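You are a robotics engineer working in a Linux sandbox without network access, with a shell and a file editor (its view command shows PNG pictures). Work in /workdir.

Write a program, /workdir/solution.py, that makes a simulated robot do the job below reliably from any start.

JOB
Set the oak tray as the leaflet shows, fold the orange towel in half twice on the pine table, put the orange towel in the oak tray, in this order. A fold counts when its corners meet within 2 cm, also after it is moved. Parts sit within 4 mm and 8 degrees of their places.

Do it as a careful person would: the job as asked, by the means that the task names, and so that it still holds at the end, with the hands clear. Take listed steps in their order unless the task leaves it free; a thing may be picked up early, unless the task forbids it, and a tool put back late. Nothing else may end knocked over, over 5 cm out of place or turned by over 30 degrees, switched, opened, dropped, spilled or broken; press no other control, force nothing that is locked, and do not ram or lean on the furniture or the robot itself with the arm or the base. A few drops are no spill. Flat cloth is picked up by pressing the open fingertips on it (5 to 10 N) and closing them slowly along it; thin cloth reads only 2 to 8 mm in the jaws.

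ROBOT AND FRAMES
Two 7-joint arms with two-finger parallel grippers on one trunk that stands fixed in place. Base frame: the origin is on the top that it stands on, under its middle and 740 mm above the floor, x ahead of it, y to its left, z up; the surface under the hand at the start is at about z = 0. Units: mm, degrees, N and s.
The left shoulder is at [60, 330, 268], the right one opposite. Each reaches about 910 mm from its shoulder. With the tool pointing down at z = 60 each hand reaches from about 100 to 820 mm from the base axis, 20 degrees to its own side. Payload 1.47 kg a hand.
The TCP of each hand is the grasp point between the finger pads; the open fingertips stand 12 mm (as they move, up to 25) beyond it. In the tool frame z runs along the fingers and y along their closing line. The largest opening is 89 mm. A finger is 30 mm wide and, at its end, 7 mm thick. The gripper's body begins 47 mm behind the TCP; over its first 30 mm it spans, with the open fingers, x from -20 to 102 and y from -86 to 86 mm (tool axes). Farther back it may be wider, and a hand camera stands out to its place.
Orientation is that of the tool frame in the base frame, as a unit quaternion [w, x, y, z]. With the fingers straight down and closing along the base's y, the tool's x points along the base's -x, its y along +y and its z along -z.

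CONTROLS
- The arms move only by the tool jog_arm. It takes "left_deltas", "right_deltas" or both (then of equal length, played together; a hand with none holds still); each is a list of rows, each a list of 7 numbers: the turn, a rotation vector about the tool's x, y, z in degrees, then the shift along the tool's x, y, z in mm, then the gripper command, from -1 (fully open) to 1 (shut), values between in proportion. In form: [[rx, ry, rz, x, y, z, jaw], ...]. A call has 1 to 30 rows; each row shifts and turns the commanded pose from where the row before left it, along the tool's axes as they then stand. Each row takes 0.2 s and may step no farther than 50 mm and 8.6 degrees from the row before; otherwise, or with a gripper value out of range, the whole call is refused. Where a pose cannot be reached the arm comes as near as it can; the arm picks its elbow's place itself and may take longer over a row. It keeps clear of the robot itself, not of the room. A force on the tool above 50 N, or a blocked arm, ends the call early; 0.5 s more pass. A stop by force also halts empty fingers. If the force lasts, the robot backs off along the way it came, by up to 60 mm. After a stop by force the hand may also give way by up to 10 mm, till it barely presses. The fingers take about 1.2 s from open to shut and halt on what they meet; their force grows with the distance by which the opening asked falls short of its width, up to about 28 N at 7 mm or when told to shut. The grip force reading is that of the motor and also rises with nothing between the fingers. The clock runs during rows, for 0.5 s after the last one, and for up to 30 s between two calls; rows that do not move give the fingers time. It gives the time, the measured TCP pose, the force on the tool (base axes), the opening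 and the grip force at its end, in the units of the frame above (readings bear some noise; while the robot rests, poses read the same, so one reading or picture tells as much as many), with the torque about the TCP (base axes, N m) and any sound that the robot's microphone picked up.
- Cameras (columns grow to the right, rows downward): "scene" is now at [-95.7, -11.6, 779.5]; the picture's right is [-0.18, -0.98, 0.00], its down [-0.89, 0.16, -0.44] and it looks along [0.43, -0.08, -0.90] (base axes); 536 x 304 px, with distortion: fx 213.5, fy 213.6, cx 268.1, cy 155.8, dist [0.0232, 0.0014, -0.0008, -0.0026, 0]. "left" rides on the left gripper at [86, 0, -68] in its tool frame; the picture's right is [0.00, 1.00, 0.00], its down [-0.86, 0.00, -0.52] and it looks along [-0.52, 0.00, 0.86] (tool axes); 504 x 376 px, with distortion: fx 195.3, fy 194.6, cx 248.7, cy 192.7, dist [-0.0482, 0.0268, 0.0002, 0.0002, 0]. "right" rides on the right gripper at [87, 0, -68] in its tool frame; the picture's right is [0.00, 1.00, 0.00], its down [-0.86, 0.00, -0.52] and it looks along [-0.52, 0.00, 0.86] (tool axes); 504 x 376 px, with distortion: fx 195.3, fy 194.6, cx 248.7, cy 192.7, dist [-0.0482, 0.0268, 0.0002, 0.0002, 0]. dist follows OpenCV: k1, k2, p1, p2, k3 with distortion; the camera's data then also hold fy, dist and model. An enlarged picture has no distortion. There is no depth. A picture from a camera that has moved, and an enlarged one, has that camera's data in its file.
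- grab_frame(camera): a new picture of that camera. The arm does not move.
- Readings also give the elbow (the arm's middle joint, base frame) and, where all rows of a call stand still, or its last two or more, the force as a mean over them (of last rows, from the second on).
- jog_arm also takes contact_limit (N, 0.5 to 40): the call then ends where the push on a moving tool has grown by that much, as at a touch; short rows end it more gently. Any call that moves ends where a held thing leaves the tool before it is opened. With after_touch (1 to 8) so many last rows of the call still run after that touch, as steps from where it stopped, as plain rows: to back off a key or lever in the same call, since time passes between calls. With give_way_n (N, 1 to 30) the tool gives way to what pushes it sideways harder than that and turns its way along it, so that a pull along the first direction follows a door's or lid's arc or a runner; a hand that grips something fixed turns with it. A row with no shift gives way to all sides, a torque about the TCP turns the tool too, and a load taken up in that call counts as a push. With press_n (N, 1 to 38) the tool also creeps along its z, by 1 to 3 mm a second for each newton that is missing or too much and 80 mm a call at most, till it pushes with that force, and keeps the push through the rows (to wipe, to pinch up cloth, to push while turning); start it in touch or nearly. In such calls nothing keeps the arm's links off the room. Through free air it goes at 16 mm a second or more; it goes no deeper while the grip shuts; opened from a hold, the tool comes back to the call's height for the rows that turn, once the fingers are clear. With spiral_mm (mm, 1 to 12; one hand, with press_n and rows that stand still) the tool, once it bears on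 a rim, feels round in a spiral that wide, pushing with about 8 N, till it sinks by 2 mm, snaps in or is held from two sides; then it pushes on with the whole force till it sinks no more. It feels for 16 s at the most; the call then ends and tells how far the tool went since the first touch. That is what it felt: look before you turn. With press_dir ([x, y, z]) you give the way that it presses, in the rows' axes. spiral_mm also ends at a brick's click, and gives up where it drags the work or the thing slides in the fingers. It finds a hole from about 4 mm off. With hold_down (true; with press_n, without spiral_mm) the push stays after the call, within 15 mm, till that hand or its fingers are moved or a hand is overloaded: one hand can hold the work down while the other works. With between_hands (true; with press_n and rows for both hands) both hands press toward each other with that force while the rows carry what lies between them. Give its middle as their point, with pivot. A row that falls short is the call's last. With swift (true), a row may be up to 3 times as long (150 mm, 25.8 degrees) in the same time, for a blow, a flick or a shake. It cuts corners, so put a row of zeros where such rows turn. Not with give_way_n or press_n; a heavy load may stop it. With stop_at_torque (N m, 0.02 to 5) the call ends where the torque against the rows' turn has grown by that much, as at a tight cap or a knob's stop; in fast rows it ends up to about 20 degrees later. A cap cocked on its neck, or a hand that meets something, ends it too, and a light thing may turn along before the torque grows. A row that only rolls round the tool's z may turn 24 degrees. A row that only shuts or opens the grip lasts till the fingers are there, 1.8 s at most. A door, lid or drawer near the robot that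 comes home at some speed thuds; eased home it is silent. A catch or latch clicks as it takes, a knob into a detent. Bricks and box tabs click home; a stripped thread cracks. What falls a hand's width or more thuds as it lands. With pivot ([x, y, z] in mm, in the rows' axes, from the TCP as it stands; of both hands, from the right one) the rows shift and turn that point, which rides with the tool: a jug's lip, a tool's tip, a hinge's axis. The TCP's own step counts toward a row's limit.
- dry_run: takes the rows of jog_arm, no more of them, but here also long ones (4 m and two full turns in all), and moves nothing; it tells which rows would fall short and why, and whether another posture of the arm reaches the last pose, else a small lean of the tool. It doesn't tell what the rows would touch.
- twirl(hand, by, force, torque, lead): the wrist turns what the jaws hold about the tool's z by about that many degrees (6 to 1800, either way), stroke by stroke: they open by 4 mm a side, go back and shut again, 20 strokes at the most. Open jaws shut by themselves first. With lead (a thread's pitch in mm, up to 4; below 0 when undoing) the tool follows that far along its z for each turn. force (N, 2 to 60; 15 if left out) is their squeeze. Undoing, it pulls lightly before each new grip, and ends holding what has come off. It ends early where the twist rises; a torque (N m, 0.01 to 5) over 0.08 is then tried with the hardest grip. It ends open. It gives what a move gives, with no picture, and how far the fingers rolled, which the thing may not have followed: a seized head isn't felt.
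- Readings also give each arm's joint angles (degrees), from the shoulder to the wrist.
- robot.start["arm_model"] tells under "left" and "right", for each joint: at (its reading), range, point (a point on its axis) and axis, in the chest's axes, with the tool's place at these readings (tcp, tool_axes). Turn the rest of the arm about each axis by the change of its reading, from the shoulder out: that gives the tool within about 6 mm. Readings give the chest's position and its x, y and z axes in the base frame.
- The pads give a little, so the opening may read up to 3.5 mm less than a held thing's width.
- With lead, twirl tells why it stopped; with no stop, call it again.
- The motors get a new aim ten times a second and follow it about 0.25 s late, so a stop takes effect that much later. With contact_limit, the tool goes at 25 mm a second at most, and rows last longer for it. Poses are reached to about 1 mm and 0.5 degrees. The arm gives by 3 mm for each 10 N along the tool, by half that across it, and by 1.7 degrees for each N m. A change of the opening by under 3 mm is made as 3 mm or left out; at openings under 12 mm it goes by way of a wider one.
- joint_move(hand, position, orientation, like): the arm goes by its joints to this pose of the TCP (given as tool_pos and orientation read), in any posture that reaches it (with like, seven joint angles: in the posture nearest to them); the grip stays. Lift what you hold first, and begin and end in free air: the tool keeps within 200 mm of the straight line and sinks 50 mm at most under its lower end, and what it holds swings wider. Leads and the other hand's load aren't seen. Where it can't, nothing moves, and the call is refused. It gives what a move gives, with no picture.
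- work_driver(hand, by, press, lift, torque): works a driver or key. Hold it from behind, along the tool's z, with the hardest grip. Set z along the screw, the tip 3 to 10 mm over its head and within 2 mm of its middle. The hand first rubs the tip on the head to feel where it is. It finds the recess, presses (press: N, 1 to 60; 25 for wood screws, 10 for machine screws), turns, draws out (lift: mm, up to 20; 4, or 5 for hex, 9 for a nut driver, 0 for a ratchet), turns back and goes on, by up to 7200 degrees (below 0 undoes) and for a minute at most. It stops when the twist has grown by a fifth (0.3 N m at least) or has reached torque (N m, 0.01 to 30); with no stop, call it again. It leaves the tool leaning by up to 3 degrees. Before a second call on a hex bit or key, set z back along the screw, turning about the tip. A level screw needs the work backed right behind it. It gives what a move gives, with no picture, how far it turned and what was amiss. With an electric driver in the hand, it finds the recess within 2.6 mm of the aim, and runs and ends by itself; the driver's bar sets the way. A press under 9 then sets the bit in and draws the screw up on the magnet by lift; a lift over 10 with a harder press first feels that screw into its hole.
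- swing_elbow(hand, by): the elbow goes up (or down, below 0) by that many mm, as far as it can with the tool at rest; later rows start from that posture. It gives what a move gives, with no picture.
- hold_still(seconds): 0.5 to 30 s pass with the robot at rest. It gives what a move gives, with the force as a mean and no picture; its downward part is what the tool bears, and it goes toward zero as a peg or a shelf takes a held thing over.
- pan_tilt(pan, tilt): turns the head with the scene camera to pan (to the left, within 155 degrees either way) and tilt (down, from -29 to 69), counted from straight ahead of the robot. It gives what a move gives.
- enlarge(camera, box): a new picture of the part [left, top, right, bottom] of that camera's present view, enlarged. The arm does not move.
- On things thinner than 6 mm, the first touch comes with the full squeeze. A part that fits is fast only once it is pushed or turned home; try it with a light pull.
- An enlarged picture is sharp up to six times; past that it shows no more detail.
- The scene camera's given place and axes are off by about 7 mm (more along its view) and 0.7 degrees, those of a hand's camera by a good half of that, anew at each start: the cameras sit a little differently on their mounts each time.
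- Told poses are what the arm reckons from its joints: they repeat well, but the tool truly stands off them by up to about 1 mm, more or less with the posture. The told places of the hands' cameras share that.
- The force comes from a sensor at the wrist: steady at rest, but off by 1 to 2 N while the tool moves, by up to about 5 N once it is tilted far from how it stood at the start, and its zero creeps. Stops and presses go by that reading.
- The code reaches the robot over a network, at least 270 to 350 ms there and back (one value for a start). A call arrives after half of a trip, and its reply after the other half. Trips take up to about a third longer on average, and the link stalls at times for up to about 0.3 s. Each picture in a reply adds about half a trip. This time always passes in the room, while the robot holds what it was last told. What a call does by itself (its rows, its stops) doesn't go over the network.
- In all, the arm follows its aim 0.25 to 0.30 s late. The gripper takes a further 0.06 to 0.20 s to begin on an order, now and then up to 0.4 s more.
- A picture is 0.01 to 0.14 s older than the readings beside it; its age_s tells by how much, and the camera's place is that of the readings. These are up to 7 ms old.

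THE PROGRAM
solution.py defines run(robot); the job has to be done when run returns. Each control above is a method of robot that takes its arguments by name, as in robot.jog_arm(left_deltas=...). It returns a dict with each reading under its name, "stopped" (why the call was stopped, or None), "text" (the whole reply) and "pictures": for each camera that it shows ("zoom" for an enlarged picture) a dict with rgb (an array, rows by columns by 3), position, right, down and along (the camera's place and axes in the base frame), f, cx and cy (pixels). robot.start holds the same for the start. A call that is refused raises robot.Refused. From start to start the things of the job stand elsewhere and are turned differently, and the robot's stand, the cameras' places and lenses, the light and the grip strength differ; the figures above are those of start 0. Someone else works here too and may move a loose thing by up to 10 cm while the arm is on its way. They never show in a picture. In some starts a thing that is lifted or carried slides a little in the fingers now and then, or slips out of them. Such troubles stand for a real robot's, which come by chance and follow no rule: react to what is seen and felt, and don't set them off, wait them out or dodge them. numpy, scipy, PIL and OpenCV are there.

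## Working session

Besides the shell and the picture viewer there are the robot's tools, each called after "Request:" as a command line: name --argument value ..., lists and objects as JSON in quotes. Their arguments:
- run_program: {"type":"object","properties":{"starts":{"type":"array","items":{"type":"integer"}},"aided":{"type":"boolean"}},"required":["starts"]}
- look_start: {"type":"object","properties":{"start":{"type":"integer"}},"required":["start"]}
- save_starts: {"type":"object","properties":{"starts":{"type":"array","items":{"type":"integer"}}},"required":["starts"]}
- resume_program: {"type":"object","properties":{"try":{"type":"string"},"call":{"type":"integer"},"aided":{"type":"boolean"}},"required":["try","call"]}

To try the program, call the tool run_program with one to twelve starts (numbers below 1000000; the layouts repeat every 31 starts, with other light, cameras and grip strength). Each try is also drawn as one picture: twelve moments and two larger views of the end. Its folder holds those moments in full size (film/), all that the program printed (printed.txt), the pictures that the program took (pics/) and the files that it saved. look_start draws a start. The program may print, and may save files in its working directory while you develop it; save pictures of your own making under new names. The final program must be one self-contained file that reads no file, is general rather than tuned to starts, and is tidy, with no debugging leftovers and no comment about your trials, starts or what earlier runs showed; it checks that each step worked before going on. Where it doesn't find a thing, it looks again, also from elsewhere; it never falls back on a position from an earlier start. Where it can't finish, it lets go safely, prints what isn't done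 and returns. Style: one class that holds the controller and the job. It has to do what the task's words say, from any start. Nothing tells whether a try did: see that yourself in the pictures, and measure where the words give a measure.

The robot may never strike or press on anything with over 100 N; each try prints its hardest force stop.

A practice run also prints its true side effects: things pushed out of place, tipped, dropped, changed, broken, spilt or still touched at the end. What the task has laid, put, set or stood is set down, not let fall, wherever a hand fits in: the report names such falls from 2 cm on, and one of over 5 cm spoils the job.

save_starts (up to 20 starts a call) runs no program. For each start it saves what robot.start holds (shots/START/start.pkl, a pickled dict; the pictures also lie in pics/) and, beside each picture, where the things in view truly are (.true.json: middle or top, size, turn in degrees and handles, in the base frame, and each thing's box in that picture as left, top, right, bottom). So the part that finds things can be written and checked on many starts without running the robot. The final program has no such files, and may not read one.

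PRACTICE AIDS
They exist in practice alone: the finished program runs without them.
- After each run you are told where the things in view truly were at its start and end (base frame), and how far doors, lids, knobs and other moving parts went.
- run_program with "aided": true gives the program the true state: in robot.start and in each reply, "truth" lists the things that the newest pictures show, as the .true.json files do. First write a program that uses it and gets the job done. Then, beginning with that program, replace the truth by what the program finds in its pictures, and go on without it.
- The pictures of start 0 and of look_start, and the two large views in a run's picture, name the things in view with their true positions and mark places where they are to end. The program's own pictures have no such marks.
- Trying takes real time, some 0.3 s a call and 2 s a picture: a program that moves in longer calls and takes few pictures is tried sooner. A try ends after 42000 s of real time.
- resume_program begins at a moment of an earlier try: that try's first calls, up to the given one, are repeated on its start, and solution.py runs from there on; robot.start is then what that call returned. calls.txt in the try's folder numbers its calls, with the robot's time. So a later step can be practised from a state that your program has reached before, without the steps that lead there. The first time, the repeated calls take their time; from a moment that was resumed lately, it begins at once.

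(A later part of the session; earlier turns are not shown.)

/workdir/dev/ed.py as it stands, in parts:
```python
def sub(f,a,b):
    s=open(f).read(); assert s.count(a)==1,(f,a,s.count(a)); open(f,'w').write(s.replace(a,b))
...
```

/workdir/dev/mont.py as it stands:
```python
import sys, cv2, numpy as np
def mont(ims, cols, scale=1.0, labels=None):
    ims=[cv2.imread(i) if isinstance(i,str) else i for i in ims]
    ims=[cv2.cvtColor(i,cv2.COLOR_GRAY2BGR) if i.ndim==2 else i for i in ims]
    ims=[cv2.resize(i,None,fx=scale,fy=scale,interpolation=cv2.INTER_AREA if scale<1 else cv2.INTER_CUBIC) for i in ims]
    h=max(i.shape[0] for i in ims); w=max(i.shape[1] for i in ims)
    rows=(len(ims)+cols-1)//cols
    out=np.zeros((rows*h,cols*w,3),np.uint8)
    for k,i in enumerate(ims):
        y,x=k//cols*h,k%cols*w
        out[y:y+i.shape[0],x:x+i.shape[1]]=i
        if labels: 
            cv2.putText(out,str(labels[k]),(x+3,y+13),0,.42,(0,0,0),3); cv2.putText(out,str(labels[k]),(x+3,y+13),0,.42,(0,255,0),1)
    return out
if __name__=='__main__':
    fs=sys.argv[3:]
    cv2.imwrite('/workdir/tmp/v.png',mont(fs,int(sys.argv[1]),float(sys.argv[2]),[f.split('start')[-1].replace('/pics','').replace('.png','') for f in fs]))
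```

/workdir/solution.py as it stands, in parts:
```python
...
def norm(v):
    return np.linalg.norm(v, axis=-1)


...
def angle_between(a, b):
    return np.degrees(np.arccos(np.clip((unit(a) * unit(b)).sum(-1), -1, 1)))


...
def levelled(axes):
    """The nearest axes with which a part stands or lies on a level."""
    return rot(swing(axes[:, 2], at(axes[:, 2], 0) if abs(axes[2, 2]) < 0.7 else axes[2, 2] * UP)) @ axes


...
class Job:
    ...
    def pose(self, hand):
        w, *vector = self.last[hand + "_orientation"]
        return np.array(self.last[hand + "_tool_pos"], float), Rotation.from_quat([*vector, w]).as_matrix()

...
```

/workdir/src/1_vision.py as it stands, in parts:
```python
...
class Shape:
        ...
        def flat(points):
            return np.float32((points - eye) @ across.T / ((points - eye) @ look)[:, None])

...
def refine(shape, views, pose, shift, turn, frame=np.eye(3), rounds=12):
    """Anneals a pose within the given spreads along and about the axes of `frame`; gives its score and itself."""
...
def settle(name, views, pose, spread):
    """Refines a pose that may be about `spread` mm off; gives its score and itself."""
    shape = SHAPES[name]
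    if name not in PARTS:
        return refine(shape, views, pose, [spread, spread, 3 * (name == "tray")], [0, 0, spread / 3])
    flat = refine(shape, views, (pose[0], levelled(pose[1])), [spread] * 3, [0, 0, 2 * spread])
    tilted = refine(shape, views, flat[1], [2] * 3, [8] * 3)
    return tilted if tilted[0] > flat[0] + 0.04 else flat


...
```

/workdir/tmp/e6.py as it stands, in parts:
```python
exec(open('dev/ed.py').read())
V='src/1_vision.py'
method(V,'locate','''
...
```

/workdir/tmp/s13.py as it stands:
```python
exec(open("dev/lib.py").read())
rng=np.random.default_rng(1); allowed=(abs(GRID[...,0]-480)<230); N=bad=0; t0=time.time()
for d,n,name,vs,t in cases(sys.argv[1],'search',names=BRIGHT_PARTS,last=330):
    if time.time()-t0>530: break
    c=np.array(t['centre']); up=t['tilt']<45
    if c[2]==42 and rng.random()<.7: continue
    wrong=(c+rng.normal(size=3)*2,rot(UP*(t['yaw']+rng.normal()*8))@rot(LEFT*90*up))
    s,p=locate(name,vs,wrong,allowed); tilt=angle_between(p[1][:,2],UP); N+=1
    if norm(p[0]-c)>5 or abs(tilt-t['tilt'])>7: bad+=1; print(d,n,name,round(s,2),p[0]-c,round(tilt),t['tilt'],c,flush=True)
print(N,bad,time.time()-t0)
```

View /workdir/tmp/v.png

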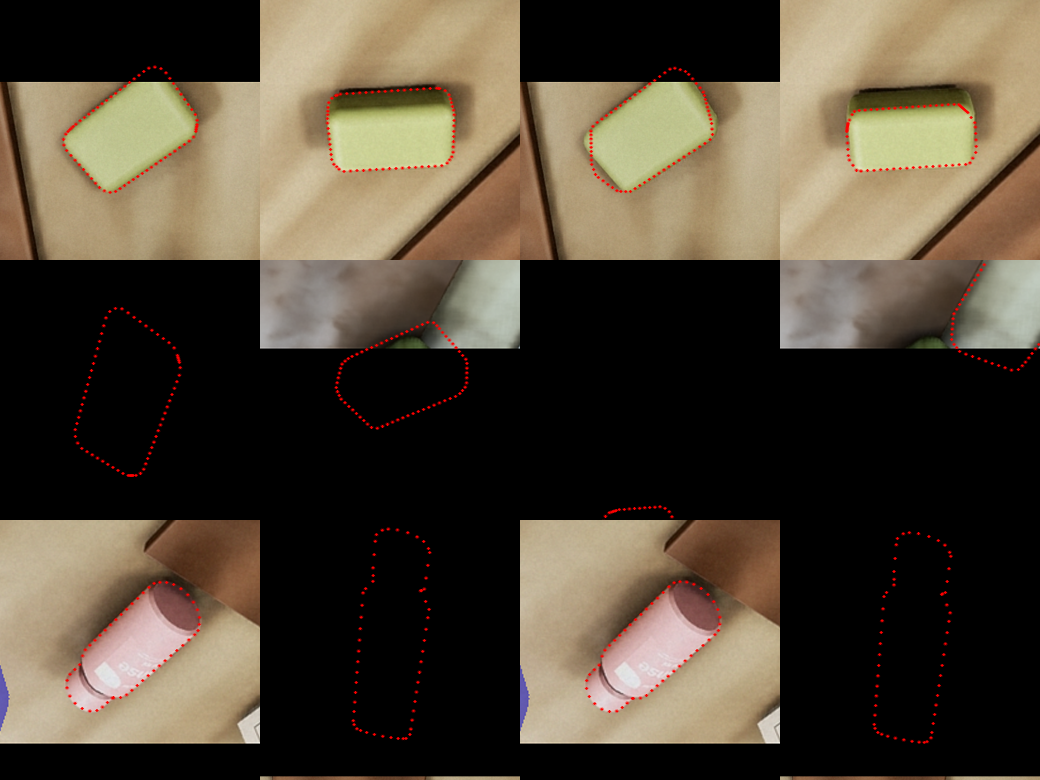

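```bash
cd /workdir && cat > tmp/e1.py <<'E'
exec(open('dev/ed.py').read())
sub('src/1_vision.py','''    """Refines a pose that may be about `spread` mm off; gives its score and itself."""''','''    """Refines a pose that may be about `spread` mm off; gives its score, which is less if it is aslant, and itself."""''')
sub('src/1_vision.py','''    tilted = refine(shape, views, flat[1], [2] * 3, [8] * 3)
    return tilted if tilted[0] > flat[0] + 0.04 else flat''','''    score, pose = refine(shape, views, flat[1], [2] * 3, [8] * 3)
    slant = angle_between(pose[1][:, 2], levelled(pose[1])[:, 2])
    return (score - 0.003 * slant, pose) if score > flat[0] + 0.04 else flat''')
E
python3 tmp/e1.py; (timeout 500 python3 tmp/s13.py '095_start6[34][0-4]' & timeout 500 python3 tmp/s13.py '094*'; wait); cat src/[0-9]*.py > solution.py; python3 dev/chk.py; awk 'length>120' solution.py; cp -r src tmp/src_110
```

```text
094_start623 64 crock 0.03 [ 52.8 -94.2   6.3] 90 0 [ 409. -133.   23.]
094_start623 206 crock 0.17 [ -2.4 -12.1   4.1] 90 0 [412. -34.  23.]
54 0 67.77255082130432
97 2 125.19284582138062
undefined set()
attrs set()
unused {'__init__', 'run'}
```

Request:
run_program --starts '[5011,5012,5013,5014,5015,5016,5017,5018,5019,5021,5038,5025]'

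```text
start 5011: the program ran to its end; ended at 1264 s after 611 calls; force stops 0; side effects: none; picture: runs/110_start5011/film.png
truly, at the start (base frame, mm): oak tray middle [570.0, -185.0, 12.0], turned 86.0 degrees; teal miniature middle [354.0, 74.0, 44.0], turned 29.0 degrees; pink miniature middle [349.0, 167.0, 44.0], turned -28.0 degrees; yellow miniature middle [415.0, 87.0, 36.0], turned -83.0 degrees; stoneware crock middle [338.0, -32.0, 31.0], turned 91.0 degrees; wide cork middle [340.0, -102.0, 19.0], turned 91.0 degrees; china dish middle [298.0, -246.0, 20.0], turned 98.0 degrees; olive soap tablet middle [362.0, -168.0, 19.0], turned -12.0 degrees; orange towel middle [570.0, 265.0, 22.0], its own corners [[562.0, 339.0, 3.0], [465.0, 237.0, 15.0], [657.0, 211.0, 3.0], [564.0, 329.0, 78.0]], 29% lying open; pine table top [340.0, -10.0, 0.0], turned -90.0 degrees; oak tray top [567.0, -223.0, 6.0], turned 86.0 degrees; toiletries board middle [339.0, -52.0, 4.0], turned 91.0 degrees; oak tray leaflet middle [174.0, 16.0, 133.0], turned 90.0 degrees; yellow t-shirt middle [606.0, -442.0, 31.0], its own corners (two of the hem, then the upper outer ends) [[574.0, -453.0, 9.0], [600.0, -460.0, 1.0], [664.0, -528.0, 1.0], [579.0, -342.0, 2.0]], the middle of its top edge [649.0, -425.0, 2.0], 22% lying open
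truly, at the end (base frame, mm): oak tray middle [570.0, -185.0, 12.0], turned 86.0 degrees; teal miniature middle [548.0, -93.0, 42.0], turned 25.0 degrees; pink miniature middle [509.0, -91.0, 42.0], turned -2.0 degrees; yellow miniature middle [470.0, -87.0, 42.0], turned -87.0 degrees; stoneware crock middle [598.0, -96.0, 29.0], turned 88.0 degrees; wide cork middle [598.0, -96.0, 54.0], turned 88.0 degrees; china dish middle [668.0, -102.0, 18.0], turned 86.0 degrees; olive soap tablet middle [670.0, -103.0, 31.0], turned -94.0 degrees; orange towel middle [566.0, -221.0, 18.0], its own corners [[467.0, -274.0, 9.0], [474.0, -279.0, 27.0], [456.0, -276.0, 18.0], [467.0, -273.0, 15.0]], 27% lying open; pine table top [340.0, -10.0, 0.0], turned -90.0 degrees; oak tray top [568.0, -223.0, 6.0], turned 86.0 degrees; yellow t-shirt middle [606.0, -442.0, 31.0], its own corners (two of the hem, then the upper outer ends) [[574.0, -453.0, 9.0], [600.0, -460.0, 1.0], [664.0, -528.0, 1.0], [579.0, -342.0, 2.0]], the middle of its top edge [649.0, -425.0, 2.0], 22% lying open
Setback: the cork has moved
Setback: the towel's next corner does not lie on top
Setback: there is no room to take the towel there
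Setback: stopped in row 17 (left hand): the held thing left the tool; the commanded pose is now the measured one
Setback: the hands do not hold opposite corners
Setback: the towel's next corner does not lie on top
The job is done.

start 5012: the program ran to its end; ended at 1003 s after 474 calls; force stops 0; side effects: none; picture: runs/110_start5012/film.png
truly, at the start (base frame, mm): oak tray middle [560.0, -164.0, 12.0], turned 87.0 degrees; teal miniature middle [407.0, 77.0, 36.0], turned 95.0 degrees; pink miniature middle [372.0, 136.0, 44.0], turned 101.0 degrees; yellow miniature middle [345.0, 30.0, 44.0], turned 92.0 degrees; stoneware crock middle [347.0, -35.0, 31.0], turned 92.0 degrees; wide cork middle [350.0, -105.0, 19.0], turned 92.0 degrees; china dish middle [359.0, -255.0, 20.0], turned 180.0 degrees; olive soap tablet middle [352.0, -169.0, 19.0], turned 92.0 degrees; orange towel middle [577.0, 153.0, 22.0], its own corners [[605.0, 225.0, 5.0], [467.0, 172.0, 12.0], [633.0, 74.0, 3.0], [585.0, 216.0, 59.0]], 27% lying open; pine table top [340.0, -10.0, 0.0], turned -90.0 degrees; oak tray top [558.0, -202.0, 6.0], turned 87.0 degrees; oak tray leaflet middle [179.0, -20.0, 133.0], turned 89.0 degrees; toiletries board middle [348.0, -55.0, 4.0], turned 92.0 degrees
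truly, at the end (base frame, mm): oak tray middle [561.0, -163.0, 12.0], turned 87.0 degrees; teal miniature middle [537.0, -71.0, 42.0], turned 92.0 degrees; pink miniature middle [498.0, -70.0, 42.0], turned 68.0 degrees; yellow miniature middle [459.0, -67.0, 42.0], turned 88.0 degrees; stoneware crock middle [586.0, -74.0, 29.0], turned 89.0 degrees; wide cork middle [587.0, -73.0, 55.0], turned 91.0 degrees; china dish middle [658.0, -78.0, 18.0], turned -93.0 degrees; olive soap tablet middle [658.0, -77.0, 31.0], turned 87.0 degrees; orange towel middle [557.0, -202.0, 17.0], its own corners [[461.0, -239.0, 28.0], [453.0, -252.0, 9.0], [449.0, -252.0, 17.0], [448.0, -244.0, 21.0]], 27% lying open; pine table top [340.0, -10.0, 0.0], turned -90.0 degrees; oak tray top [559.0, -201.0, 6.0], turned 87.0 degrees; yellow t-shirt middle [606.0, -442.0, 31.0], its own corners (two of the hem, then the upper outer ends) [[574.0, -453.0, 9.0], [600.0, -460.0, 1.0], [664.0, -528.0, 1.0], [579.0, -342.0, 2.0]], the middle of its top edge [649.0, -425.0, 2.0], 22% lying open
Setback: stopped in row 10 (right hand): the held thing left the tool; the commanded pose is now the measured one
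Setback: stopped in row 11 (right hand): the held thing left the tool; the commanded pose is now the measured one
Setback: the towel's next corner does not lie on top
The job is done.

start 5013: the program ran to its end; ended at 1968 s after 904 calls; force stops 0; side effects: none; picture: runs/110_start5013/film.png
truly, at the start (base frame, mm): oak tray middle [562.0, -158.0, 12.0], turned -91.0 degrees; teal miniature middle [345.0, 42.0, 44.0], turned 66.0 degrees; pink miniature middle [345.0, 147.0, 44.0], turned 90.0 degrees; yellow miniature middle [435.0, 61.0, 14.0], turned -90.0 degrees; stoneware crock middle [355.0, -36.0, 31.0], turned -160.0 degrees; wide cork middle [345.0, -100.0, 19.0], turned 90.0 degrees; china dish middle [328.0, -251.0, 20.0], turned 123.0 degrees; olive soap tablet middle [345.0, -164.0, 19.0], turned 90.0 degrees; orange towel middle [621.0, 236.0, 21.0], its own corners [[634.0, 300.0, 3.0], [510.0, 225.0, 12.0], [694.0, 163.0, 3.0], [642.0, 301.0, 65.0]], 29% lying open; pine table top [340.0, -10.0, 0.0], turned -90.0 degrees; oak tray top [563.0, -120.0, 6.0], turned -91.0 degrees; yellow t-shirt middle [606.0, -441.0, 31.0], its own corners (two of the hem, then the upper outer ends) [[574.0, -453.0, 9.0], [600.0, -460.0, 1.0], [664.0, -528.0, 1.0], [579.0, -342.0, 2.0]], the middle of its top edge [650.0, -425.0, 2.0], 22% lying open; oak tray leaflet middle [175.0, 23.0, 133.0], turned 93.0 degrees; toiletries board middle [345.0, -50.0, 4.0], turned 90.0 degrees
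truly, at the end (base frame, mm): oak tray middle [562.0, -158.0, 12.0], turned -91.0 degrees; teal miniature middle [588.0, -248.0, 42.0], turned 64.0 degrees; pink miniature middle [628.0, -249.0, 42.0], turned 89.0 degrees; yellow miniature middle [667.0, -250.0, 42.0], turned -153.0 degrees; stoneware crock middle [541.0, -247.0, 29.0], turned -161.0 degrees; wide cork middle [542.0, -248.0, 55.0], turned 89.0 degrees; china dish middle [467.0, -246.0, 18.0], turned 89.0 degrees; olive soap tablet middle [467.0, -247.0, 31.0], turned 88.0 degrees; orange towel middle [555.0, -124.0, 18.0], its own corners [[456.0, -177.0, 15.0], [450.0, -181.0, 20.0], [465.0, -179.0, 27.0], [453.0, -181.0, 9.0]], 27% lying open; pine table top [340.0, -10.0, 0.0], turned -90.0 degrees; oak tray top [563.0, -120.0, 6.0], turned -91.0 degrees; yellow t-shirt middle [606.0, -441.0, 31.0], its own corners (two of the hem, then the upper outer ends) [[574.0, -453.0, 9.0], [600.0, -460.0, 1.0], [664.0, -528.0, 1.0], [579.0, -342.0, 2.0]], the middle of its top edge [650.0, -425.0, 2.0], 22% lying open
Setback: the towel's next corner does not lie on top
Setback: the towel's next corner does not lie on top
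Setback: the towel's corners have drifted apart
Setback: the hands do not hold opposite corners
Setback: the hands do not hold opposite corners
Setback: the towel's next corner does not lie on top
Setback: stopped in row 17 (left hand): the held thing left the tool; the commanded pose is now the measured one
Setback: the hands do not hold opposite corners
The job is done.

start 5014: the program ran to its end; ended at 1001 s after 475 calls; force stops 0; side effects: none; picture: runs/110_start5014/film.png
truly, at the start (base frame, mm): oak tray middle [565.0, -260.0, 12.0], turned -83.0 degrees; teal miniature middle [345.0, -9.0, 44.0], turned 90.0 degrees; pink miniature middle [379.0, 106.0, 14.0], turned 0.0 degrees; yellow miniature middle [416.0, -1.0, 36.0], turned -17.0 degrees; stoneware crock middle [340.0, -79.0, 31.0], turned -19.0 degrees; wide cork middle [367.0, -153.0, 19.0], turned -141.0 degrees; china dish middle [345.0, -337.0, 20.0], turned 90.0 degrees; olive soap tablet middle [345.0, -264.0, 19.0], turned 90.0 degrees; orange towel middle [560.0, 182.0, 22.0], its own corners [[553.0, 257.0, 3.0], [450.0, 162.0, 11.0], [655.0, 112.0, 3.0], [543.0, 253.0, 63.0]], 29% lying open; pine table top [340.0, -110.0, 0.0], turned -90.0 degrees; oak tray top [561.0, -222.0, 6.0], turned -83.0 degrees; toiletries board middle [345.0, -150.0, 4.0], turned 90.0 degrees; oak tray leaflet middle [177.0, -3.0, 133.0], turned 89.0 degrees; yellow t-shirt middle [606.0, -542.0, 31.0], its own corners (two of the hem, then the upper outer ends) [[574.0, -553.0, 9.0], [600.0, -560.0, 1.0], [664.0, -628.0, 1.0], [579.0, -442.0, 2.0]], the middle of its top edge [649.0, -525.0, 2.0], 22% lying open
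truly, at the end (base frame, mm): oak tray middle [565.0, -260.0, 12.0], turned -83.0 degrees; teal miniature middle [604.0, -347.0, 42.0], turned 101.0 degrees; pink miniature middle [643.0, -340.0, 42.0], turned 44.0 degrees; yellow miniature middle [681.0, -337.0, 42.0], turned -10.0 degrees; stoneware crock middle [556.0, -352.0, 29.0], turned -11.0 degrees; wide cork middle [557.0, -352.0, 55.0], turned -141.0 degrees; china dish middle [484.0, -361.0, 18.0], turned 97.0 degrees; olive soap tablet middle [484.0, -360.0, 31.0], turned 97.0 degrees; orange towel middle [561.0, -219.0, 17.0], its own corners [[470.0, -290.0, 14.0], [457.0, -278.0, 18.0], [473.0, -280.0, 26.0], [472.0, -289.0, 9.0]], 27% lying open; pine table top [340.0, -110.0, 0.0], turned -90.0 degrees; oak tray top [561.0, -222.0, 6.0], turned -83.0 degrees; yellow t-shirt middle [606.0, -542.0, 31.0], its own corners (two of the hem, then the upper outer ends) [[574.0, -553.0, 9.0], [600.0, -560.0, 1.0], [664.0, -628.0, 1.0], [579.0, -442.0, 2.0]], the middle of its top edge [649.0, -525.0, 2.0], 22% lying open; toiletries board middle [345.0, -150.0, 4.0], turned 90.0 degrees
Setback: the fingers met something on the way to the pink
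Setback: stopped in row 11 (left hand): the held thing left the tool; the commanded pose is now the measured one
The job is done.

start 5015: the program ran to its end; ended at 933 s after 453 calls; force stops 0; side effects: none; picture: runs/110_start5015/film.png
truly, at the start (base frame, mm): oak tray middle [575.0, -161.0, 12.0], turned 88.0 degrees; teal miniature middle [335.0, -17.0, 44.0], turned 163.0 degrees; pink miniature middle [345.0, 147.0, 44.0], turned 90.0 degrees; yellow miniature middle [345.0, 35.0, 44.0], turned 90.0 degrees; stoneware crock middle [352.0, -79.0, 31.0], turned -5.0 degrees; wide cork middle [419.0, 33.0, 11.0], turned 67.0 degrees; china dish middle [305.0, -274.0, 19.0], turned -170.0 degrees; olive soap tablet middle [332.0, -176.0, 19.0], turned -169.0 degrees; orange towel middle [619.0, 246.0, 22.0], its own corners [[590.0, 312.0, 3.0], [528.0, 181.0, 15.0], [713.0, 225.0, 3.0], [590.0, 304.0, 69.0]], 29% lying open; pine table top [340.0, -10.0, 0.0], turned -90.0 degrees; oak tray top [574.0, -199.0, 6.0], turned 88.0 degrees; toiletries board middle [345.0, -50.0, 4.0], turned 90.0 degrees; oak tray leaflet middle [167.0, 13.0, 133.0], turned 90.0 degrees
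truly, at the end (base frame, mm): oak tray middle [576.0, -161.0, 12.0], turned 88.0 degrees; teal miniature middle [551.0, -70.0, 42.0], turned 164.0 degrees; pink miniature middle [512.0, -68.0, 42.0], turned 88.0 degrees; yellow miniature middle [472.0, -66.0, 42.0], turned 88.0 degrees; stoneware crock middle [600.0, -71.0, 29.0], turned -7.0 degrees; wide cork middle [601.0, -71.0, 55.0], turned 39.0 degrees; china dish middle [670.0, -74.0, 18.0], turned -92.0 degrees; olive soap tablet middle [669.0, -74.0, 31.0], turned -92.0 degrees; orange towel middle [568.0, -199.0, 17.0], its own corners [[474.0, -254.0, 27.0], [472.0, -256.0, 9.0], [467.0, -254.0, 14.0], [466.0, -261.0, 20.0]], 27% lying open; pine table top [340.0, -10.0, 0.0], turned -90.0 degrees; oak tray top [574.0, -199.0, 6.0], turned 88.0 degrees; yellow t-shirt middle [606.0, -442.0, 31.0], its own corners (two of the hem, then the upper outer ends) [[574.0, -453.0, 9.0], [600.0, -460.0, 1.0], [664.0, -528.0, 1.0], [579.0, -342.0, 2.0]], the middle of its top edge [649.0, -425.0, 2.0], 22% lying open
Setback: the jaws did not get the cork
Setback: the towel's next corner does not lie on top
The job is done.

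start 5016: the program ran to its end; ended at 1759 s after 830 calls; force stops 0; side effects: none; picture: runs/110_start5016/film.png
truly, at the start (base frame, mm): oak tray middle [573.0, -186.0, 12.0], turned 91.0 degrees; teal miniature middle [384.0, 85.0, 44.0], turned 127.0 degrees; pink miniature middle [368.0, 211.0, 14.0], turned 1.0 degrees; yellow miniature middle [345.0, 35.0, 44.0], turned 90.0 degrees; stoneware crock middle [361.0, -25.0, 31.0], turned 158.0 degrees; wide cork middle [359.0, -112.0, 19.0], turned -95.0 degrees; china dish middle [345.0, -237.0, 20.0], turned 90.0 degrees; olive soap tablet middle [345.0, -164.0, 19.0], turned 90.0 degrees; orange towel middle [579.0, 283.0, 20.0], its own corners [[547.0, 348.0, 3.0], [473.0, 231.0, 15.0], [666.0, 247.0, 3.0], [636.0, 334.0, 8.0]], 31% lying open; pine table top [340.0, -10.0, 0.0], turned -90.0 degrees; oak tray top [574.0, -224.0, 6.0], turned 91.0 degrees; yellow t-shirt middle [606.0, -441.0, 31.0], its own corners (two of the hem, then the upper outer ends) [[574.0, -453.0, 9.0], [600.0, -460.0, 1.0], [664.0, -528.0, 1.0], [579.0, -342.0, 2.0]], the middle of its top edge [650.0, -425.0, 2.0], 22% lying open; oak tray leaflet middle [168.0, 41.0, 133.0], turned 91.0 degrees; toiletries board middle [345.0, -50.0, 4.0], turned 90.0 degrees
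truly, at the end (base frame, mm): oak tray middle [573.0, -186.0, 12.0], turned 91.0 degrees; teal miniature middle [542.0, -97.0, 42.0], turned 129.0 degrees; pink miniature middle [504.0, -97.0, 42.0], turned 11.0 degrees; yellow miniature middle [464.0, -97.0, 42.0], turned 91.0 degrees; stoneware crock middle [592.0, -94.0, 29.0], turned 154.0 degrees; wide cork middle [593.0, -94.0, 55.0], turned -124.0 degrees; china dish middle [664.0, -94.0, 18.0], turned 92.0 degrees; olive soap tablet middle [664.0, -93.0, 31.0], turned 92.0 degrees; orange towel middle [573.0, -220.0, 17.0], its own corners [[474.0, -280.0, 14.0], [473.0, -285.0, 19.0], [482.0, -278.0, 27.0], [479.0, -280.0, 9.0]], 27% lying open; pine table top [340.0, -10.0, 0.0], turned -90.0 degrees; oak tray top [574.0, -224.0, 6.0], turned 91.0 degrees; yellow t-shirt middle [606.0, -441.0, 31.0], its own corners (two of the hem, then the upper outer ends) [[574.0, -453.0, 9.0], [600.0, -460.0, 1.0], [664.0, -528.0, 1.0], [579.0, -342.0, 2.0]], the middle of its top edge [650.0, -425.0, 2.0], 22% lying open
Setback: the towel's next corner does not lie on top
Setback: stopped in row 10 (left hand): the held thing left the tool; the commanded pose is now the measured one
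Setback: the towel's corners have drifted apart
Setback: the hands do not hold opposite corners
Setback: the jaws did not get the towel
Setback: the hands do not hold opposite corners
Setback: the jaws did not get the towel
Setback: the towel's next corner does not lie on top
The job is done.

start 5017: the program ran to its end; ended at 766 s after 384 calls; force stops 0; side effects: none; picture: runs/110_start5017/film.png
truly, at the start (base frame, mm): oak tray middle [572.0, -280.0, 12.0], turned 94.0 degrees; teal miniature middle [345.0, -9.0, 44.0], turned 90.0 degrees; pink miniature middle [334.0, 67.0, 44.0], turned -172.0 degrees; yellow miniature middle [408.0, 4.0, 36.0], turned -87.0 degrees; stoneware crock middle [328.0, -136.0, 31.0], turned -160.0 degrees; wide cork middle [397.0, -72.0, 15.0], turned 176.0 degrees; china dish middle [357.0, -378.0, 19.0], turned 119.0 degrees; olive soap tablet middle [345.0, -264.0, 19.0], turned 90.0 degrees; orange towel middle [610.0, 153.0, 20.0], its own corners [[618.0, 221.0, 3.0], [491.0, 137.0, 12.0], [665.0, 87.0, 3.0], [683.0, 190.0, 4.0]], 31% lying open; pine table top [340.0, -110.0, 0.0], turned -90.0 degrees; oak tray top [575.0, -318.0, 6.0], turned 94.0 degrees; toiletries board middle [345.0, -150.0, 4.0], turned 90.0 degrees; oak tray leaflet middle [175.0, -27.0, 133.0], turned 91.0 degrees
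truly, at the end (base frame, mm): oak tray middle [572.0, -280.0, 12.0], turned 94.0 degrees; teal miniature middle [536.0, -192.0, 42.0], turned 94.0 degrees; pink miniature middle [498.0, -195.0, 42.0], turned -168.0 degrees; yellow miniature middle [459.0, -198.0, 42.0], turned -83.0 degrees; stoneware crock middle [587.0, -188.0, 29.0], turned -153.0 degrees; wide cork middle [587.0, -188.0, 55.0], turned 180.0 degrees; china dish middle [658.0, -184.0, 18.0], turned 94.0 degrees; olive soap tablet middle [658.0, -184.0, 31.0], turned 94.0 degrees; orange towel middle [570.0, -314.0, 18.0], its own corners [[481.0, -385.0, 14.0], [469.0, -381.0, 18.0], [485.0, -378.0, 29.0], [482.0, -381.0, 9.0]], 27% lying open; pine table top [340.0, -110.0, 0.0], turned -90.0 degrees; oak tray top [575.0, -318.0, 6.0], turned 94.0 degrees; yellow t-shirt middle [606.0, -542.0, 31.0], its own corners (two of the hem, then the upper outer ends) [[574.0, -553.0, 9.0], [600.0, -560.0, 1.0], [664.0, -628.0, 1.0], [579.0, -442.0, 2.0]], the middle of its top edge [649.0, -525.0, 2.0], 22% lying open; toiletries board middle [345.0, -150.0, 4.0], turned 90.0 degrees
The job is done.

start 5018: the program ran to its end; ended at 844 s after 389 calls; force stops 0; side effects: none; picture: runs/110_start5018/film.png
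truly, at the start (base frame, mm): oak tray middle [592.0, -159.0, 12.0], turned -94.0 degrees; teal miniature middle [422.0, 67.0, 36.0], turned 83.0 degrees; pink miniature middle [345.0, 147.0, 44.0], turned 90.0 degrees; yellow miniature middle [414.0, -60.0, 36.0], turned 91.0 degrees; stoneware crock middle [345.0, -30.0, 31.0], turned 90.0 degrees; wide cork middle [345.0, -100.0, 19.0], turned 90.0 degrees; china dish middle [345.0, -237.0, 20.0], turned 90.0 degrees; olive soap tablet middle [324.0, -153.0, 19.0], turned 91.0 degrees; orange towel middle [573.0, 268.0, 22.0], its own corners [[600.0, 342.0, 3.0], [466.0, 281.0, 12.0], [632.0, 194.0, 3.0], [581.0, 331.0, 55.0]], 27% lying open; pine table top [340.0, -10.0, 0.0], turned -90.0 degrees; oak tray top [594.0, -121.0, 6.0], turned -94.0 degrees; yellow t-shirt middle [606.0, -441.0, 31.0], its own corners (two of the hem, then the upper outer ends) [[574.0, -453.0, 9.0], [600.0, -460.0, 1.0], [664.0, -528.0, 1.0], [579.0, -342.0, 2.0]], the middle of its top edge [650.0, -425.0, 2.0], 22% lying open; toiletries board middle [345.0, -50.0, 4.0], turned 90.0 degrees
truly, at the end (base frame, mm): oak tray middle [591.0, -158.0, 12.0], turned -93.0 degrees; teal miniature middle [615.0, -249.0, 42.0], turned -160.0 degrees; pink miniature middle [653.0, -251.0, 42.0], turned 87.0 degrees; yellow miniature middle [692.0, -253.0, 42.0], turned 88.0 degrees; stoneware crock middle [567.0, -247.0, 29.0], turned 87.0 degrees; wide cork middle [567.0, -247.0, 54.0], turned 57.0 degrees; china dish middle [495.0, -242.0, 18.0], turned 87.0 degrees; olive soap tablet middle [494.0, -241.0, 31.0], turned 87.0 degrees; orange towel middle [596.0, -121.0, 17.0], its own corners [[490.0, -156.0, 14.0], [481.0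, -161.0, 19.0], [496.0, -159.0, 29.0], [492.0, -158.0, 9.0]], 27% lying open; pine table top [340.0, -10.0, 0.0], turned -90.0 degrees; oak tray top [593.0, -120.0, 6.0], turned -93.0 degrees; yellow t-shirt middle [606.0, -441.0, 31.0], its own corners (two of the hem, then the upper outer ends) [[574.0, -453.0, 9.0], [600.0, -460.0, 1.0], [664.0, -528.0, 1.0], [579.0, -342.0, 2.0]], the middle of its top edge [650.0, -425.0, 2.0], 22% lying open
The job is done.

start 5019: the program ran to its end; ended at 840 s after 394 calls; force stops 0; side effects: none; picture: runs/110_start5019/film.png
truly, at the start (base frame, mm): oak tray middle [573.0, -180.0, 12.0], turned 90.0 degrees; teal miniature middle [342.0, 46.0, 44.0], turned -17.0 degrees; pink miniature middle [341.0, 151.0, 44.0], turned 90.0 degrees; yellow miniature middle [418.0, 115.0, 36.0], turned 72.0 degrees; stoneware crock middle [341.0, -26.0, 31.0], turned 90.0 degrees; wide cork middle [335.0, -90.0, 19.0], turned -142.0 degrees; china dish middle [317.0, -277.0, 18.0], turned -146.0 degrees; olive soap tablet middle [341.0, -160.0, 19.0], turned 90.0 degrees; orange towel middle [649.0, 296.0, 22.0], its own corners [[625.0, 363.0, 3.0], [549.0, 242.0, 14.0], [749.0, 257.0, -1.0], [623.0, 356.0, 58.0]], 30% lying open; pine table top [340.0, -10.0, 0.0], turned -90.0 degrees; oak tray top [573.0, -218.0, 6.0], turned 90.0 degrees; toiletries board middle [341.0, -46.0, 4.0], turned 90.0 degrees; oak tray leaflet middle [172.0, 38.0, 133.0], turned 86.0 degrees
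truly, at the end (base frame, mm): oak tray middle [573.0, -180.0, 12.0], turned 90.0 degrees; teal miniature middle [546.0, -89.0, 42.0], turned -13.0 degrees; pink miniature middle [505.0, -90.0, 42.0], turned 90.0 degrees; yellow miniature middle [467.0, -89.0, 42.0], turned 72.0 degrees; stoneware crock middle [594.0, -90.0, 29.0], turned 85.0 degrees; wide cork middle [594.0, -90.0, 55.0], turned -143.0 degrees; china dish middle [666.0, -91.0, 18.0], turned -90.0 degrees; olive soap tablet middle [666.0, -91.0, 31.0], turned 90.0 degrees; orange towel middle [568.0, -220.0, 18.0], its own corners [[470.0, -279.0, 14.0], [465.0, -275.0, 20.0], [478.0, -278.0, 30.0], [473.0, -279.0, 9.0]], 26% lying open; pine table top [340.0, -10.0, 0.0], turned -90.0 degrees; oak tray top [573.0, -218.0, 6.0], turned 90.0 degrees; yellow t-shirt middle [606.0, -442.0, 31.0], its own corners (two of the hem, then the upper outer ends) [[574.0, -453.0, 9.0], [600.0, -460.0, 1.0], [664.0, -528.0, 1.0], [579.0, -342.0, 2.0]], the middle of its top edge [649.0, -425.0, 2.0], 22% lying open
The job is done.

start 5021: the program ran to its end; ended at 891 s after 426 calls; force stops 0; side effects: none; picture: runs/110_start5021/film.png
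truly, at the start (base frame, mm): oak tray middle [576.0, -195.0, 12.0], turned 89.0 degrees; teal miniature middle [432.0, 42.0, 14.0], turned -92.0 degrees; pink miniature middle [379.0, 117.0, 44.0], turned 69.0 degrees; yellow miniature middle [330.0, -163.0, 44.0], turned -138.0 degrees; stoneware crock middle [329.0, -53.0, 31.0], turned -134.0 degrees; wide cork middle [386.0, -148.0, 19.0], turned 93.0 degrees; china dish middle [345.0, -287.0, 20.0], turned 90.0 degrees; olive soap tablet middle [345.0, -214.0, 19.0], turned 90.0 degrees; orange towel middle [592.0, 258.0, 19.0], its own corners [[573.0, 326.0, 3.0], [477.0, 225.0, 15.0], [677.0, 197.0, 3.0], [650.0, 312.0, 9.0]], 33% lying open; pine table top [340.0, -60.0, 0.0], turned -90.0 degrees; oak tray top [575.0, -233.0, 6.0], turned 89.0 degrees; yellow t-shirt middle [606.0, -491.0, 31.0], its own corners (two of the hem, then the upper outer ends) [[574.0, -503.0, 9.0], [600.0, -510.0, 1.0], [664.0, -578.0, 1.0], [579.0, -392.0, 2.0]], the middle of its top edge [650.0, -475.0, 2.0], 22% lying open; oak tray leaflet middle [169.0, 53.0, 133.0], turned 88.0 degrees; toiletries board middle [345.0, -100.0, 4.0], turned 90.0 degrees
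truly, at the end (base frame, mm): oak tray middle [576.0, -195.0, 12.0], turned 89.0 degrees; teal miniature middle [549.0, -105.0, 42.0], turned 86.0 degrees; pink miniature middle [509.0, -103.0, 42.0], turned 68.0 degrees; yellow miniature middle [471.0, -101.0, 42.0], turned -139.0 degrees; stoneware crock middle [598.0, -104.0, 29.0], turned -135.0 degrees; wide cork middle [599.0, -104.0, 55.0], turned 92.0 degrees; china dish middle [670.0, -107.0, 18.0], turned 89.0 degrees; olive soap tablet middle [671.0, -105.0, 31.0], turned 89.0 degrees; orange towel middle [575.0, -231.0, 17.0], its own corners [[472.0, -286.0, 14.0], [469.0, -286.0, 20.0], [484.0, -282.0, 29.0], [478.0, -287.0, 9.0]], 27% lying open; pine table top [340.0, -60.0, 0.0], turned -90.0 degrees; oak tray top [575.0, -233.0, 6.0], turned 89.0 degrees; yellow t-shirt middle [606.0, -491.0, 31.0], its own corners (two of the hem, then the upper outer ends) [[574.0, -503.0, 9.0], [600.0, -510.0, 1.0], [664.0, -578.0, 1.0], [579.0, -392.0, 2.0]], the middle of its top edge [650.0, -475.0, 2.0], 22% lying open
The job is done.

start 5038: the program ran to its end; ended at 759 s after 381 calls; force stops 0; side effects: none; picture: runs/110_start5038/film.png
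truly, at the start (base frame, mm): oak tray middle [582.0, -255.0, 12.0], turned 91.0 degrees; teal miniature middle [423.0, 7.0, 36.0], turned -96.0 degrees; pink miniature middle [333.0, 54.0, 44.0], turned -152.0 degrees; yellow miniature middle [345.0, -65.0, 44.0], turned 90.0 degrees; stoneware crock middle [345.0, -130.0, 31.0], turned 90.0 degrees; wide cork middle [320.0, -196.0, 19.0], turned 46.0 degrees; china dish middle [345.0, -337.0, 20.0], turned 90.0 degrees; olive soap tablet middle [329.0, -265.0, 19.0], turned 177.0 degrees; orange towel middle [552.0, 164.0, 21.0], its own corners [[523.0, 225.0, 3.0], [465.0, 90.0, 15.0], [652.0, 141.0, 3.0], [525.0, 237.0, 65.0]], 30% lying open; pine table top [340.0, -110.0, 0.0], turned -90.0 degrees; oak tray top [583.0, -293.0, 6.0], turned 91.0 degrees; toiletries board middle [345.0, -150.0, 4.0], turned 90.0 degrees; oak tray leaflet middle [165.0, -34.0, 133.0], turned 89.0 degrees
truly, at the end (base frame, mm): oak tray middle [582.0, -255.0, 12.0], turned 91.0 degrees; teal miniature middle [551.0, -165.0, 42.0], turned -95.0 degrees; pink miniature middle [513.0, -166.0, 42.0], turned -151.0 degrees; yellow miniature middle [474.0, -167.0, 42.0], turned 91.0 degrees; stoneware crock middle [601.0, -165.0, 29.0], turned 91.0 degrees; wide cork middle [602.0, -164.0, 55.0], turned 17.0 degrees; china dish middle [672.0, -164.0, 18.0], turned 91.0 degrees; olive soap tablet middle [672.0, -164.0, 31.0], turned 92.0 degrees; orange towel middle [581.0, -294.0, 18.0], its own corners [[485.0, -353.0, 14.0], [480.0, -359.0, 19.0], [494.0, -358.0, 27.0], [488.0, -353.0, 9.0]], 28% lying open; pine table top [340.0, -110.0, 0.0], turned -90.0 degrees; oak tray top [583.0, -293.0, 6.0], turned 91.0 degrees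; yellow t-shirt middle [606.0, -542.0, 31.0], its own corners (two of the hem, then the upper outer ends) [[574.0, -553.0, 9.0], [600.0, -560.0, 1.0], [664.0, -628.0, 1.0], [579.0, -442.0, 2.0]], the middle of its top edge [649.0, -525.0, 2.0], 22% lying open; toiletries board middle [345.0, -150.0, 4.0], turned 90.0 degrees
The job is done.

start 5025: the program ran to its end; ended at 2366 s after 1071 calls; force stops 0; side effects: none; picture: runs/110_start5025/film.png
truly, at the start (base frame, mm): oak tray middle [600.0, -250.0, 12.0], turned 178.0 degrees; teal miniature middle [421.0, -13.0, 14.0], turned 93.0 degrees; pink miniature middle [358.0, 105.0, 14.0], turned 180.0 degrees; yellow miniature middle [406.0, -213.0, 36.0], turned -175.0 degrees; stoneware crock middle [409.0, -133.0, 23.0], turned -157.0 degrees; wide cork middle [332.0, -201.0, 19.0], turned 90.0 degrees; china dish middle [297.0, -367.0, 20.0], turned 155.0 degrees; olive soap tablet middle [314.0, -276.0, 19.0], turned 174.0 degrees; orange towel middle [543.0, 156.0, 21.0], its own corners [[518.0, 218.0, 3.0], [449.0, 92.0, 15.0], [634.0, 127.0, 3.0], [510.0, 214.0, 58.0]], 30% lying open; pine table top [340.0, -110.0, 0.0], turned -90.0 degrees; oak tray top [638.0, -251.0, 6.0], turned 178.0 degrees; toiletries board middle [332.0, -151.0, 4.0], turned 90.0 degrees; oak tray leaflet middle [172.0, -55.0, 133.0], turned 90.0 degrees
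truly, at the end (base frame, mm): oak tray middle [600.0, -250.0, 12.0], turned 178.0 degrees; teal miniature middle [509.0, -275.0, 42.0], turned 150.0 degrees; pink miniature middle [508.0, -314.0, 42.0], turned 102.0 degrees; yellow miniature middle [507.0, -353.0, 42.0], turned -177.0 degrees; stoneware crock middle [511.0, -226.0, 29.0], turned -128.0 degrees; wide cork middle [511.0, -226.0, 55.0], turned 117.0 degrees; china dish middle [513.0, -154.0, 18.0], turned 178.0 degrees; olive soap tablet middle [513.0, -153.0, 31.0], turned 178.0 degrees; orange towel middle [636.0, -252.0, 17.0], its own corners [[689.0, -360.0, 17.0], [695.0, -352.0, 15.0], [693.0, -351.0, 9.0], [690.0, -343.0, 28.0]], 26% lying open; pine table top [340.0, -110.0, 0.0], turned -90.0 degrees; oak tray top [638.0, -251.0, 6.0], turned 178.0 degrees; yellow t-shirt middle [606.0, -542.0, 31.0], its own corners (two of the hem, then the upper outer ends) [[574.0, -553.0, 9.0], [600.0, -560.0, 1.0], [664.0, -628.0, 1.0], [579.0, -442.0, 2.0]], the middle of its top edge [649.0, -525.0, 2.0], 22% lying open; toiletries board middle [332.0, -151.0, 4.0], turned 90.0 degrees
Setback: the fingers met something on the way to the cork
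Setback: the corners lie too far apart with this side of the towel outward
Setback: the hands do not hold opposite corners
Setback: the jaws did not get the towel
Setback: the corners lie too far apart with this side of the towel outward
Setback: the hands do not hold opposite corners
Setback: the hands do not hold opposite corners
Setback: the hands do not hold opposite corners
Setback: the hands do not hold opposite corners
Setback: the towel's next corner does not lie on top
Setback: the jaws did not get the towel
The job is done.
```

```bash
cd /workdir && cat src/[0-9]*.py | cmp - solution.py && cmp solution.py runs/110_start5011/solution.py && echo same; cat > tmp/s23.py <<'E'
import numpy as np
# start: tray(x,y,yaw), teal,pink,yellow,crock,cork,dish(+yaw),soap(+yaw), corners
D={5011:((570,-185,86),[(548,-93),(509,-91),(470,-87),(598,-96),(598,-96),(668,-102),(670,-103)],(86,-94),[(467,-274,9),(474,-279,27),(456,-276,18),(467,-273,15)]),
5012:((561,-163,87),[(537,-71),(498,-70),(459,-67),(586,-74),(587,-73),(658,-78),(658,-77)],(-93,87),[(461,-239,28),(453,-252,9),(449,-252,17),(448,-244,21)]),
5013:((562,-158,-91),[(588,-248),(628,-249),(667,-250),(541,-247),(542,-248),(467,-246),(467,-247)],(89,88),[(456,-177,15),(450,-181,20),(465,-179,27),(453,-181,9)]),
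5014:((565,-260,-83),[(604,-347),(643,-340),(681,-337),(556,-352),(557,-352),(484,-361),(484,-360)],(97,97),[(470,-290,14),(457,-278,18),(473,-280,26),(472,-289,9)]),
5015:((576,-161,88),[(551,-70),(512,-68),(472,-66),(600,-71),(601,-71),(670,-74),(669,-74)],(-92,-92),[(474,-254,27),(472,-256,9),(467,-254,14),(466,-261,20)]),
5016:((573,-186,91),[(542,-97),(504,-97),(464,-97),(592,-94),(593,-94),(664,-94),(664,-93)],(92,92),[(474,-280,14),(473,-285,19),(482,-278,27),(479,-280,9)]),
5017:((572,-280,94),[(536,-192),(498,-195),(459,-198),(587,-188),(587,-188),(658,-184),(658,-184)],(94,94),[(481,-385,14),(469,-381,18),(485,-378,29),(482,-381,9)]),
5018:((591,-158,-93),[(615,-249),(653,-251),(692,-253),(567,-247),(567,-247),(495,-242),(494,-241)],(87,87),[(490,-156,14),(481,-161,19),(496,-159,29),(492,-158,9)]),
5019:((573,-180,90),[(546,-89),(505,-90),(467,-89),(594,-90),(594,-90),(666,-91),(666,-91)],(-90,90),[(470,-279,14),(465,-275,20),(478,-278,30),(473,-279,9)]),
5021:((576,-195,89),[(549,-105),(509,-103),(471,-101),(598,-104),(599,-104),(670,-107),(671,-105)],(89,89),[(472,-286,14),(469,-286,20),(484,-282,29),(478,-287,9)]),
5038:((582,-255,91),[(551,-165),(513,-166),(474,-167),(601,-165),(602,-164),(672,-164),(672,-164)],(91,92),[(485,-353,14),(480,-359,19),(494,-358,27),(488,-353,9)]),
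5025:((600,-250,178),[(509,-275),(508,-314),(507,-353),(511,-226),(511,-226),(513,-154),(513,-153)],(178,178),[(689,-360,17),(695,-352,15),(693,-351,9),(690,-343,28)])}
W=np.array([(92,29),(92,68),(92,107),(92,-20),(92,-20),(92,-92.5),(92,-92.5)]); L=[]
for s,(t,P,yw,K) in D.items():
    a=np.radians(t[2]); R=np.array([[np.cos(a),-np.sin(a)],[np.sin(a),np.cos(a)]]); loc=(np.array(P)-t[:2])@R; K=np.array(K,float); L.append(loc-W)
    n=lambda v:np.linalg.norm(v,axis=-1)
    print(s,'parts off',n(loc-W).round(1),'yaw',[(y-t[2]+90)%180-90 for y in yw],'plane %.1f'%n(K[:,None,:2]-K[:,:2]).max(),'3D %.1f'%n(K[:,None]-K).max())
print(np.mean(L,0).round(1).tolist())
E
python3 tmp/s23.py; for d in runs/110_start*; do ls $d/pics/*zoom.png | sort -t/ -k4 -n | tail -1; done > tmp/l.txt; python3 dev/mont.py 3 1.0 $(cat tmp/l.txt)
```

```text
same
5011 parts off [1.9 2.6 1.3 2.1 2.1 2.4 3.6] yaw [0, 0] plane 18.2 3D 20.3
5012 parts off [1.4 2.4 1.5 1.8 1.5 2.  1. ] yaw [0, 0] plane 17.7 3D 24.4
5013 parts off [2.9 2.2 1.9 2.7 2.3 2.5 1.6] yaw [0, -1] plane 15.1 3D 21.7
5014 parts off [1.3 3.1 1.9 1.8 1.9 1.6 2.6] yaw [0, 0] plane 18.6 3D 20.7
5015 parts off [2.1 1.5 0.7 1.5 2.2 2.4 3.2] yaw [0, 0] plane 10.6 3D 18.2
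5016 parts off [2.5 1.9 1.2 0.7 1.6 1.6 0.6] yaw [1, 1] plane 11.4 3D 18.4
5017 parts off [1.9 2.  2.3 1.9 1.9 2.2 2.2] yaw [0, 0] plane 16.3 3D 20.4
5018 parts off [2.4 2.7 2.7 2.  2.  3.3 4. ] yaw [0, 0] plane 15.1 3D 20.4
5019 parts off [2.2 2.  1.4 2.2 2.2 3.  3. ] yaw [0, 0] plane 13.3 3D 21.6
5021 parts off [2.5 1.3 0.4 0.8 1.5 2.4 1. ] yaw [0, 0] plane 15.5 3D 21.5
5038 parts off [1.5 1.9 2.2 2.4 2.1 2.7 2.7] yaw [0, 1] plane 14.0 3D 19.6
5025 parts off [2.1 2.4 2.8 2.4 2.4 1.8 2.2] yaw [0, 0] plane 17.0 3D 20.8
[[-1.8, -0.5], [-2.1, -0.4], [-1.5, -0.5], [-1.6, -0.6], [-1.4, -0.8], [-2.2, 0.2], [-2.0, -0.2]]
```

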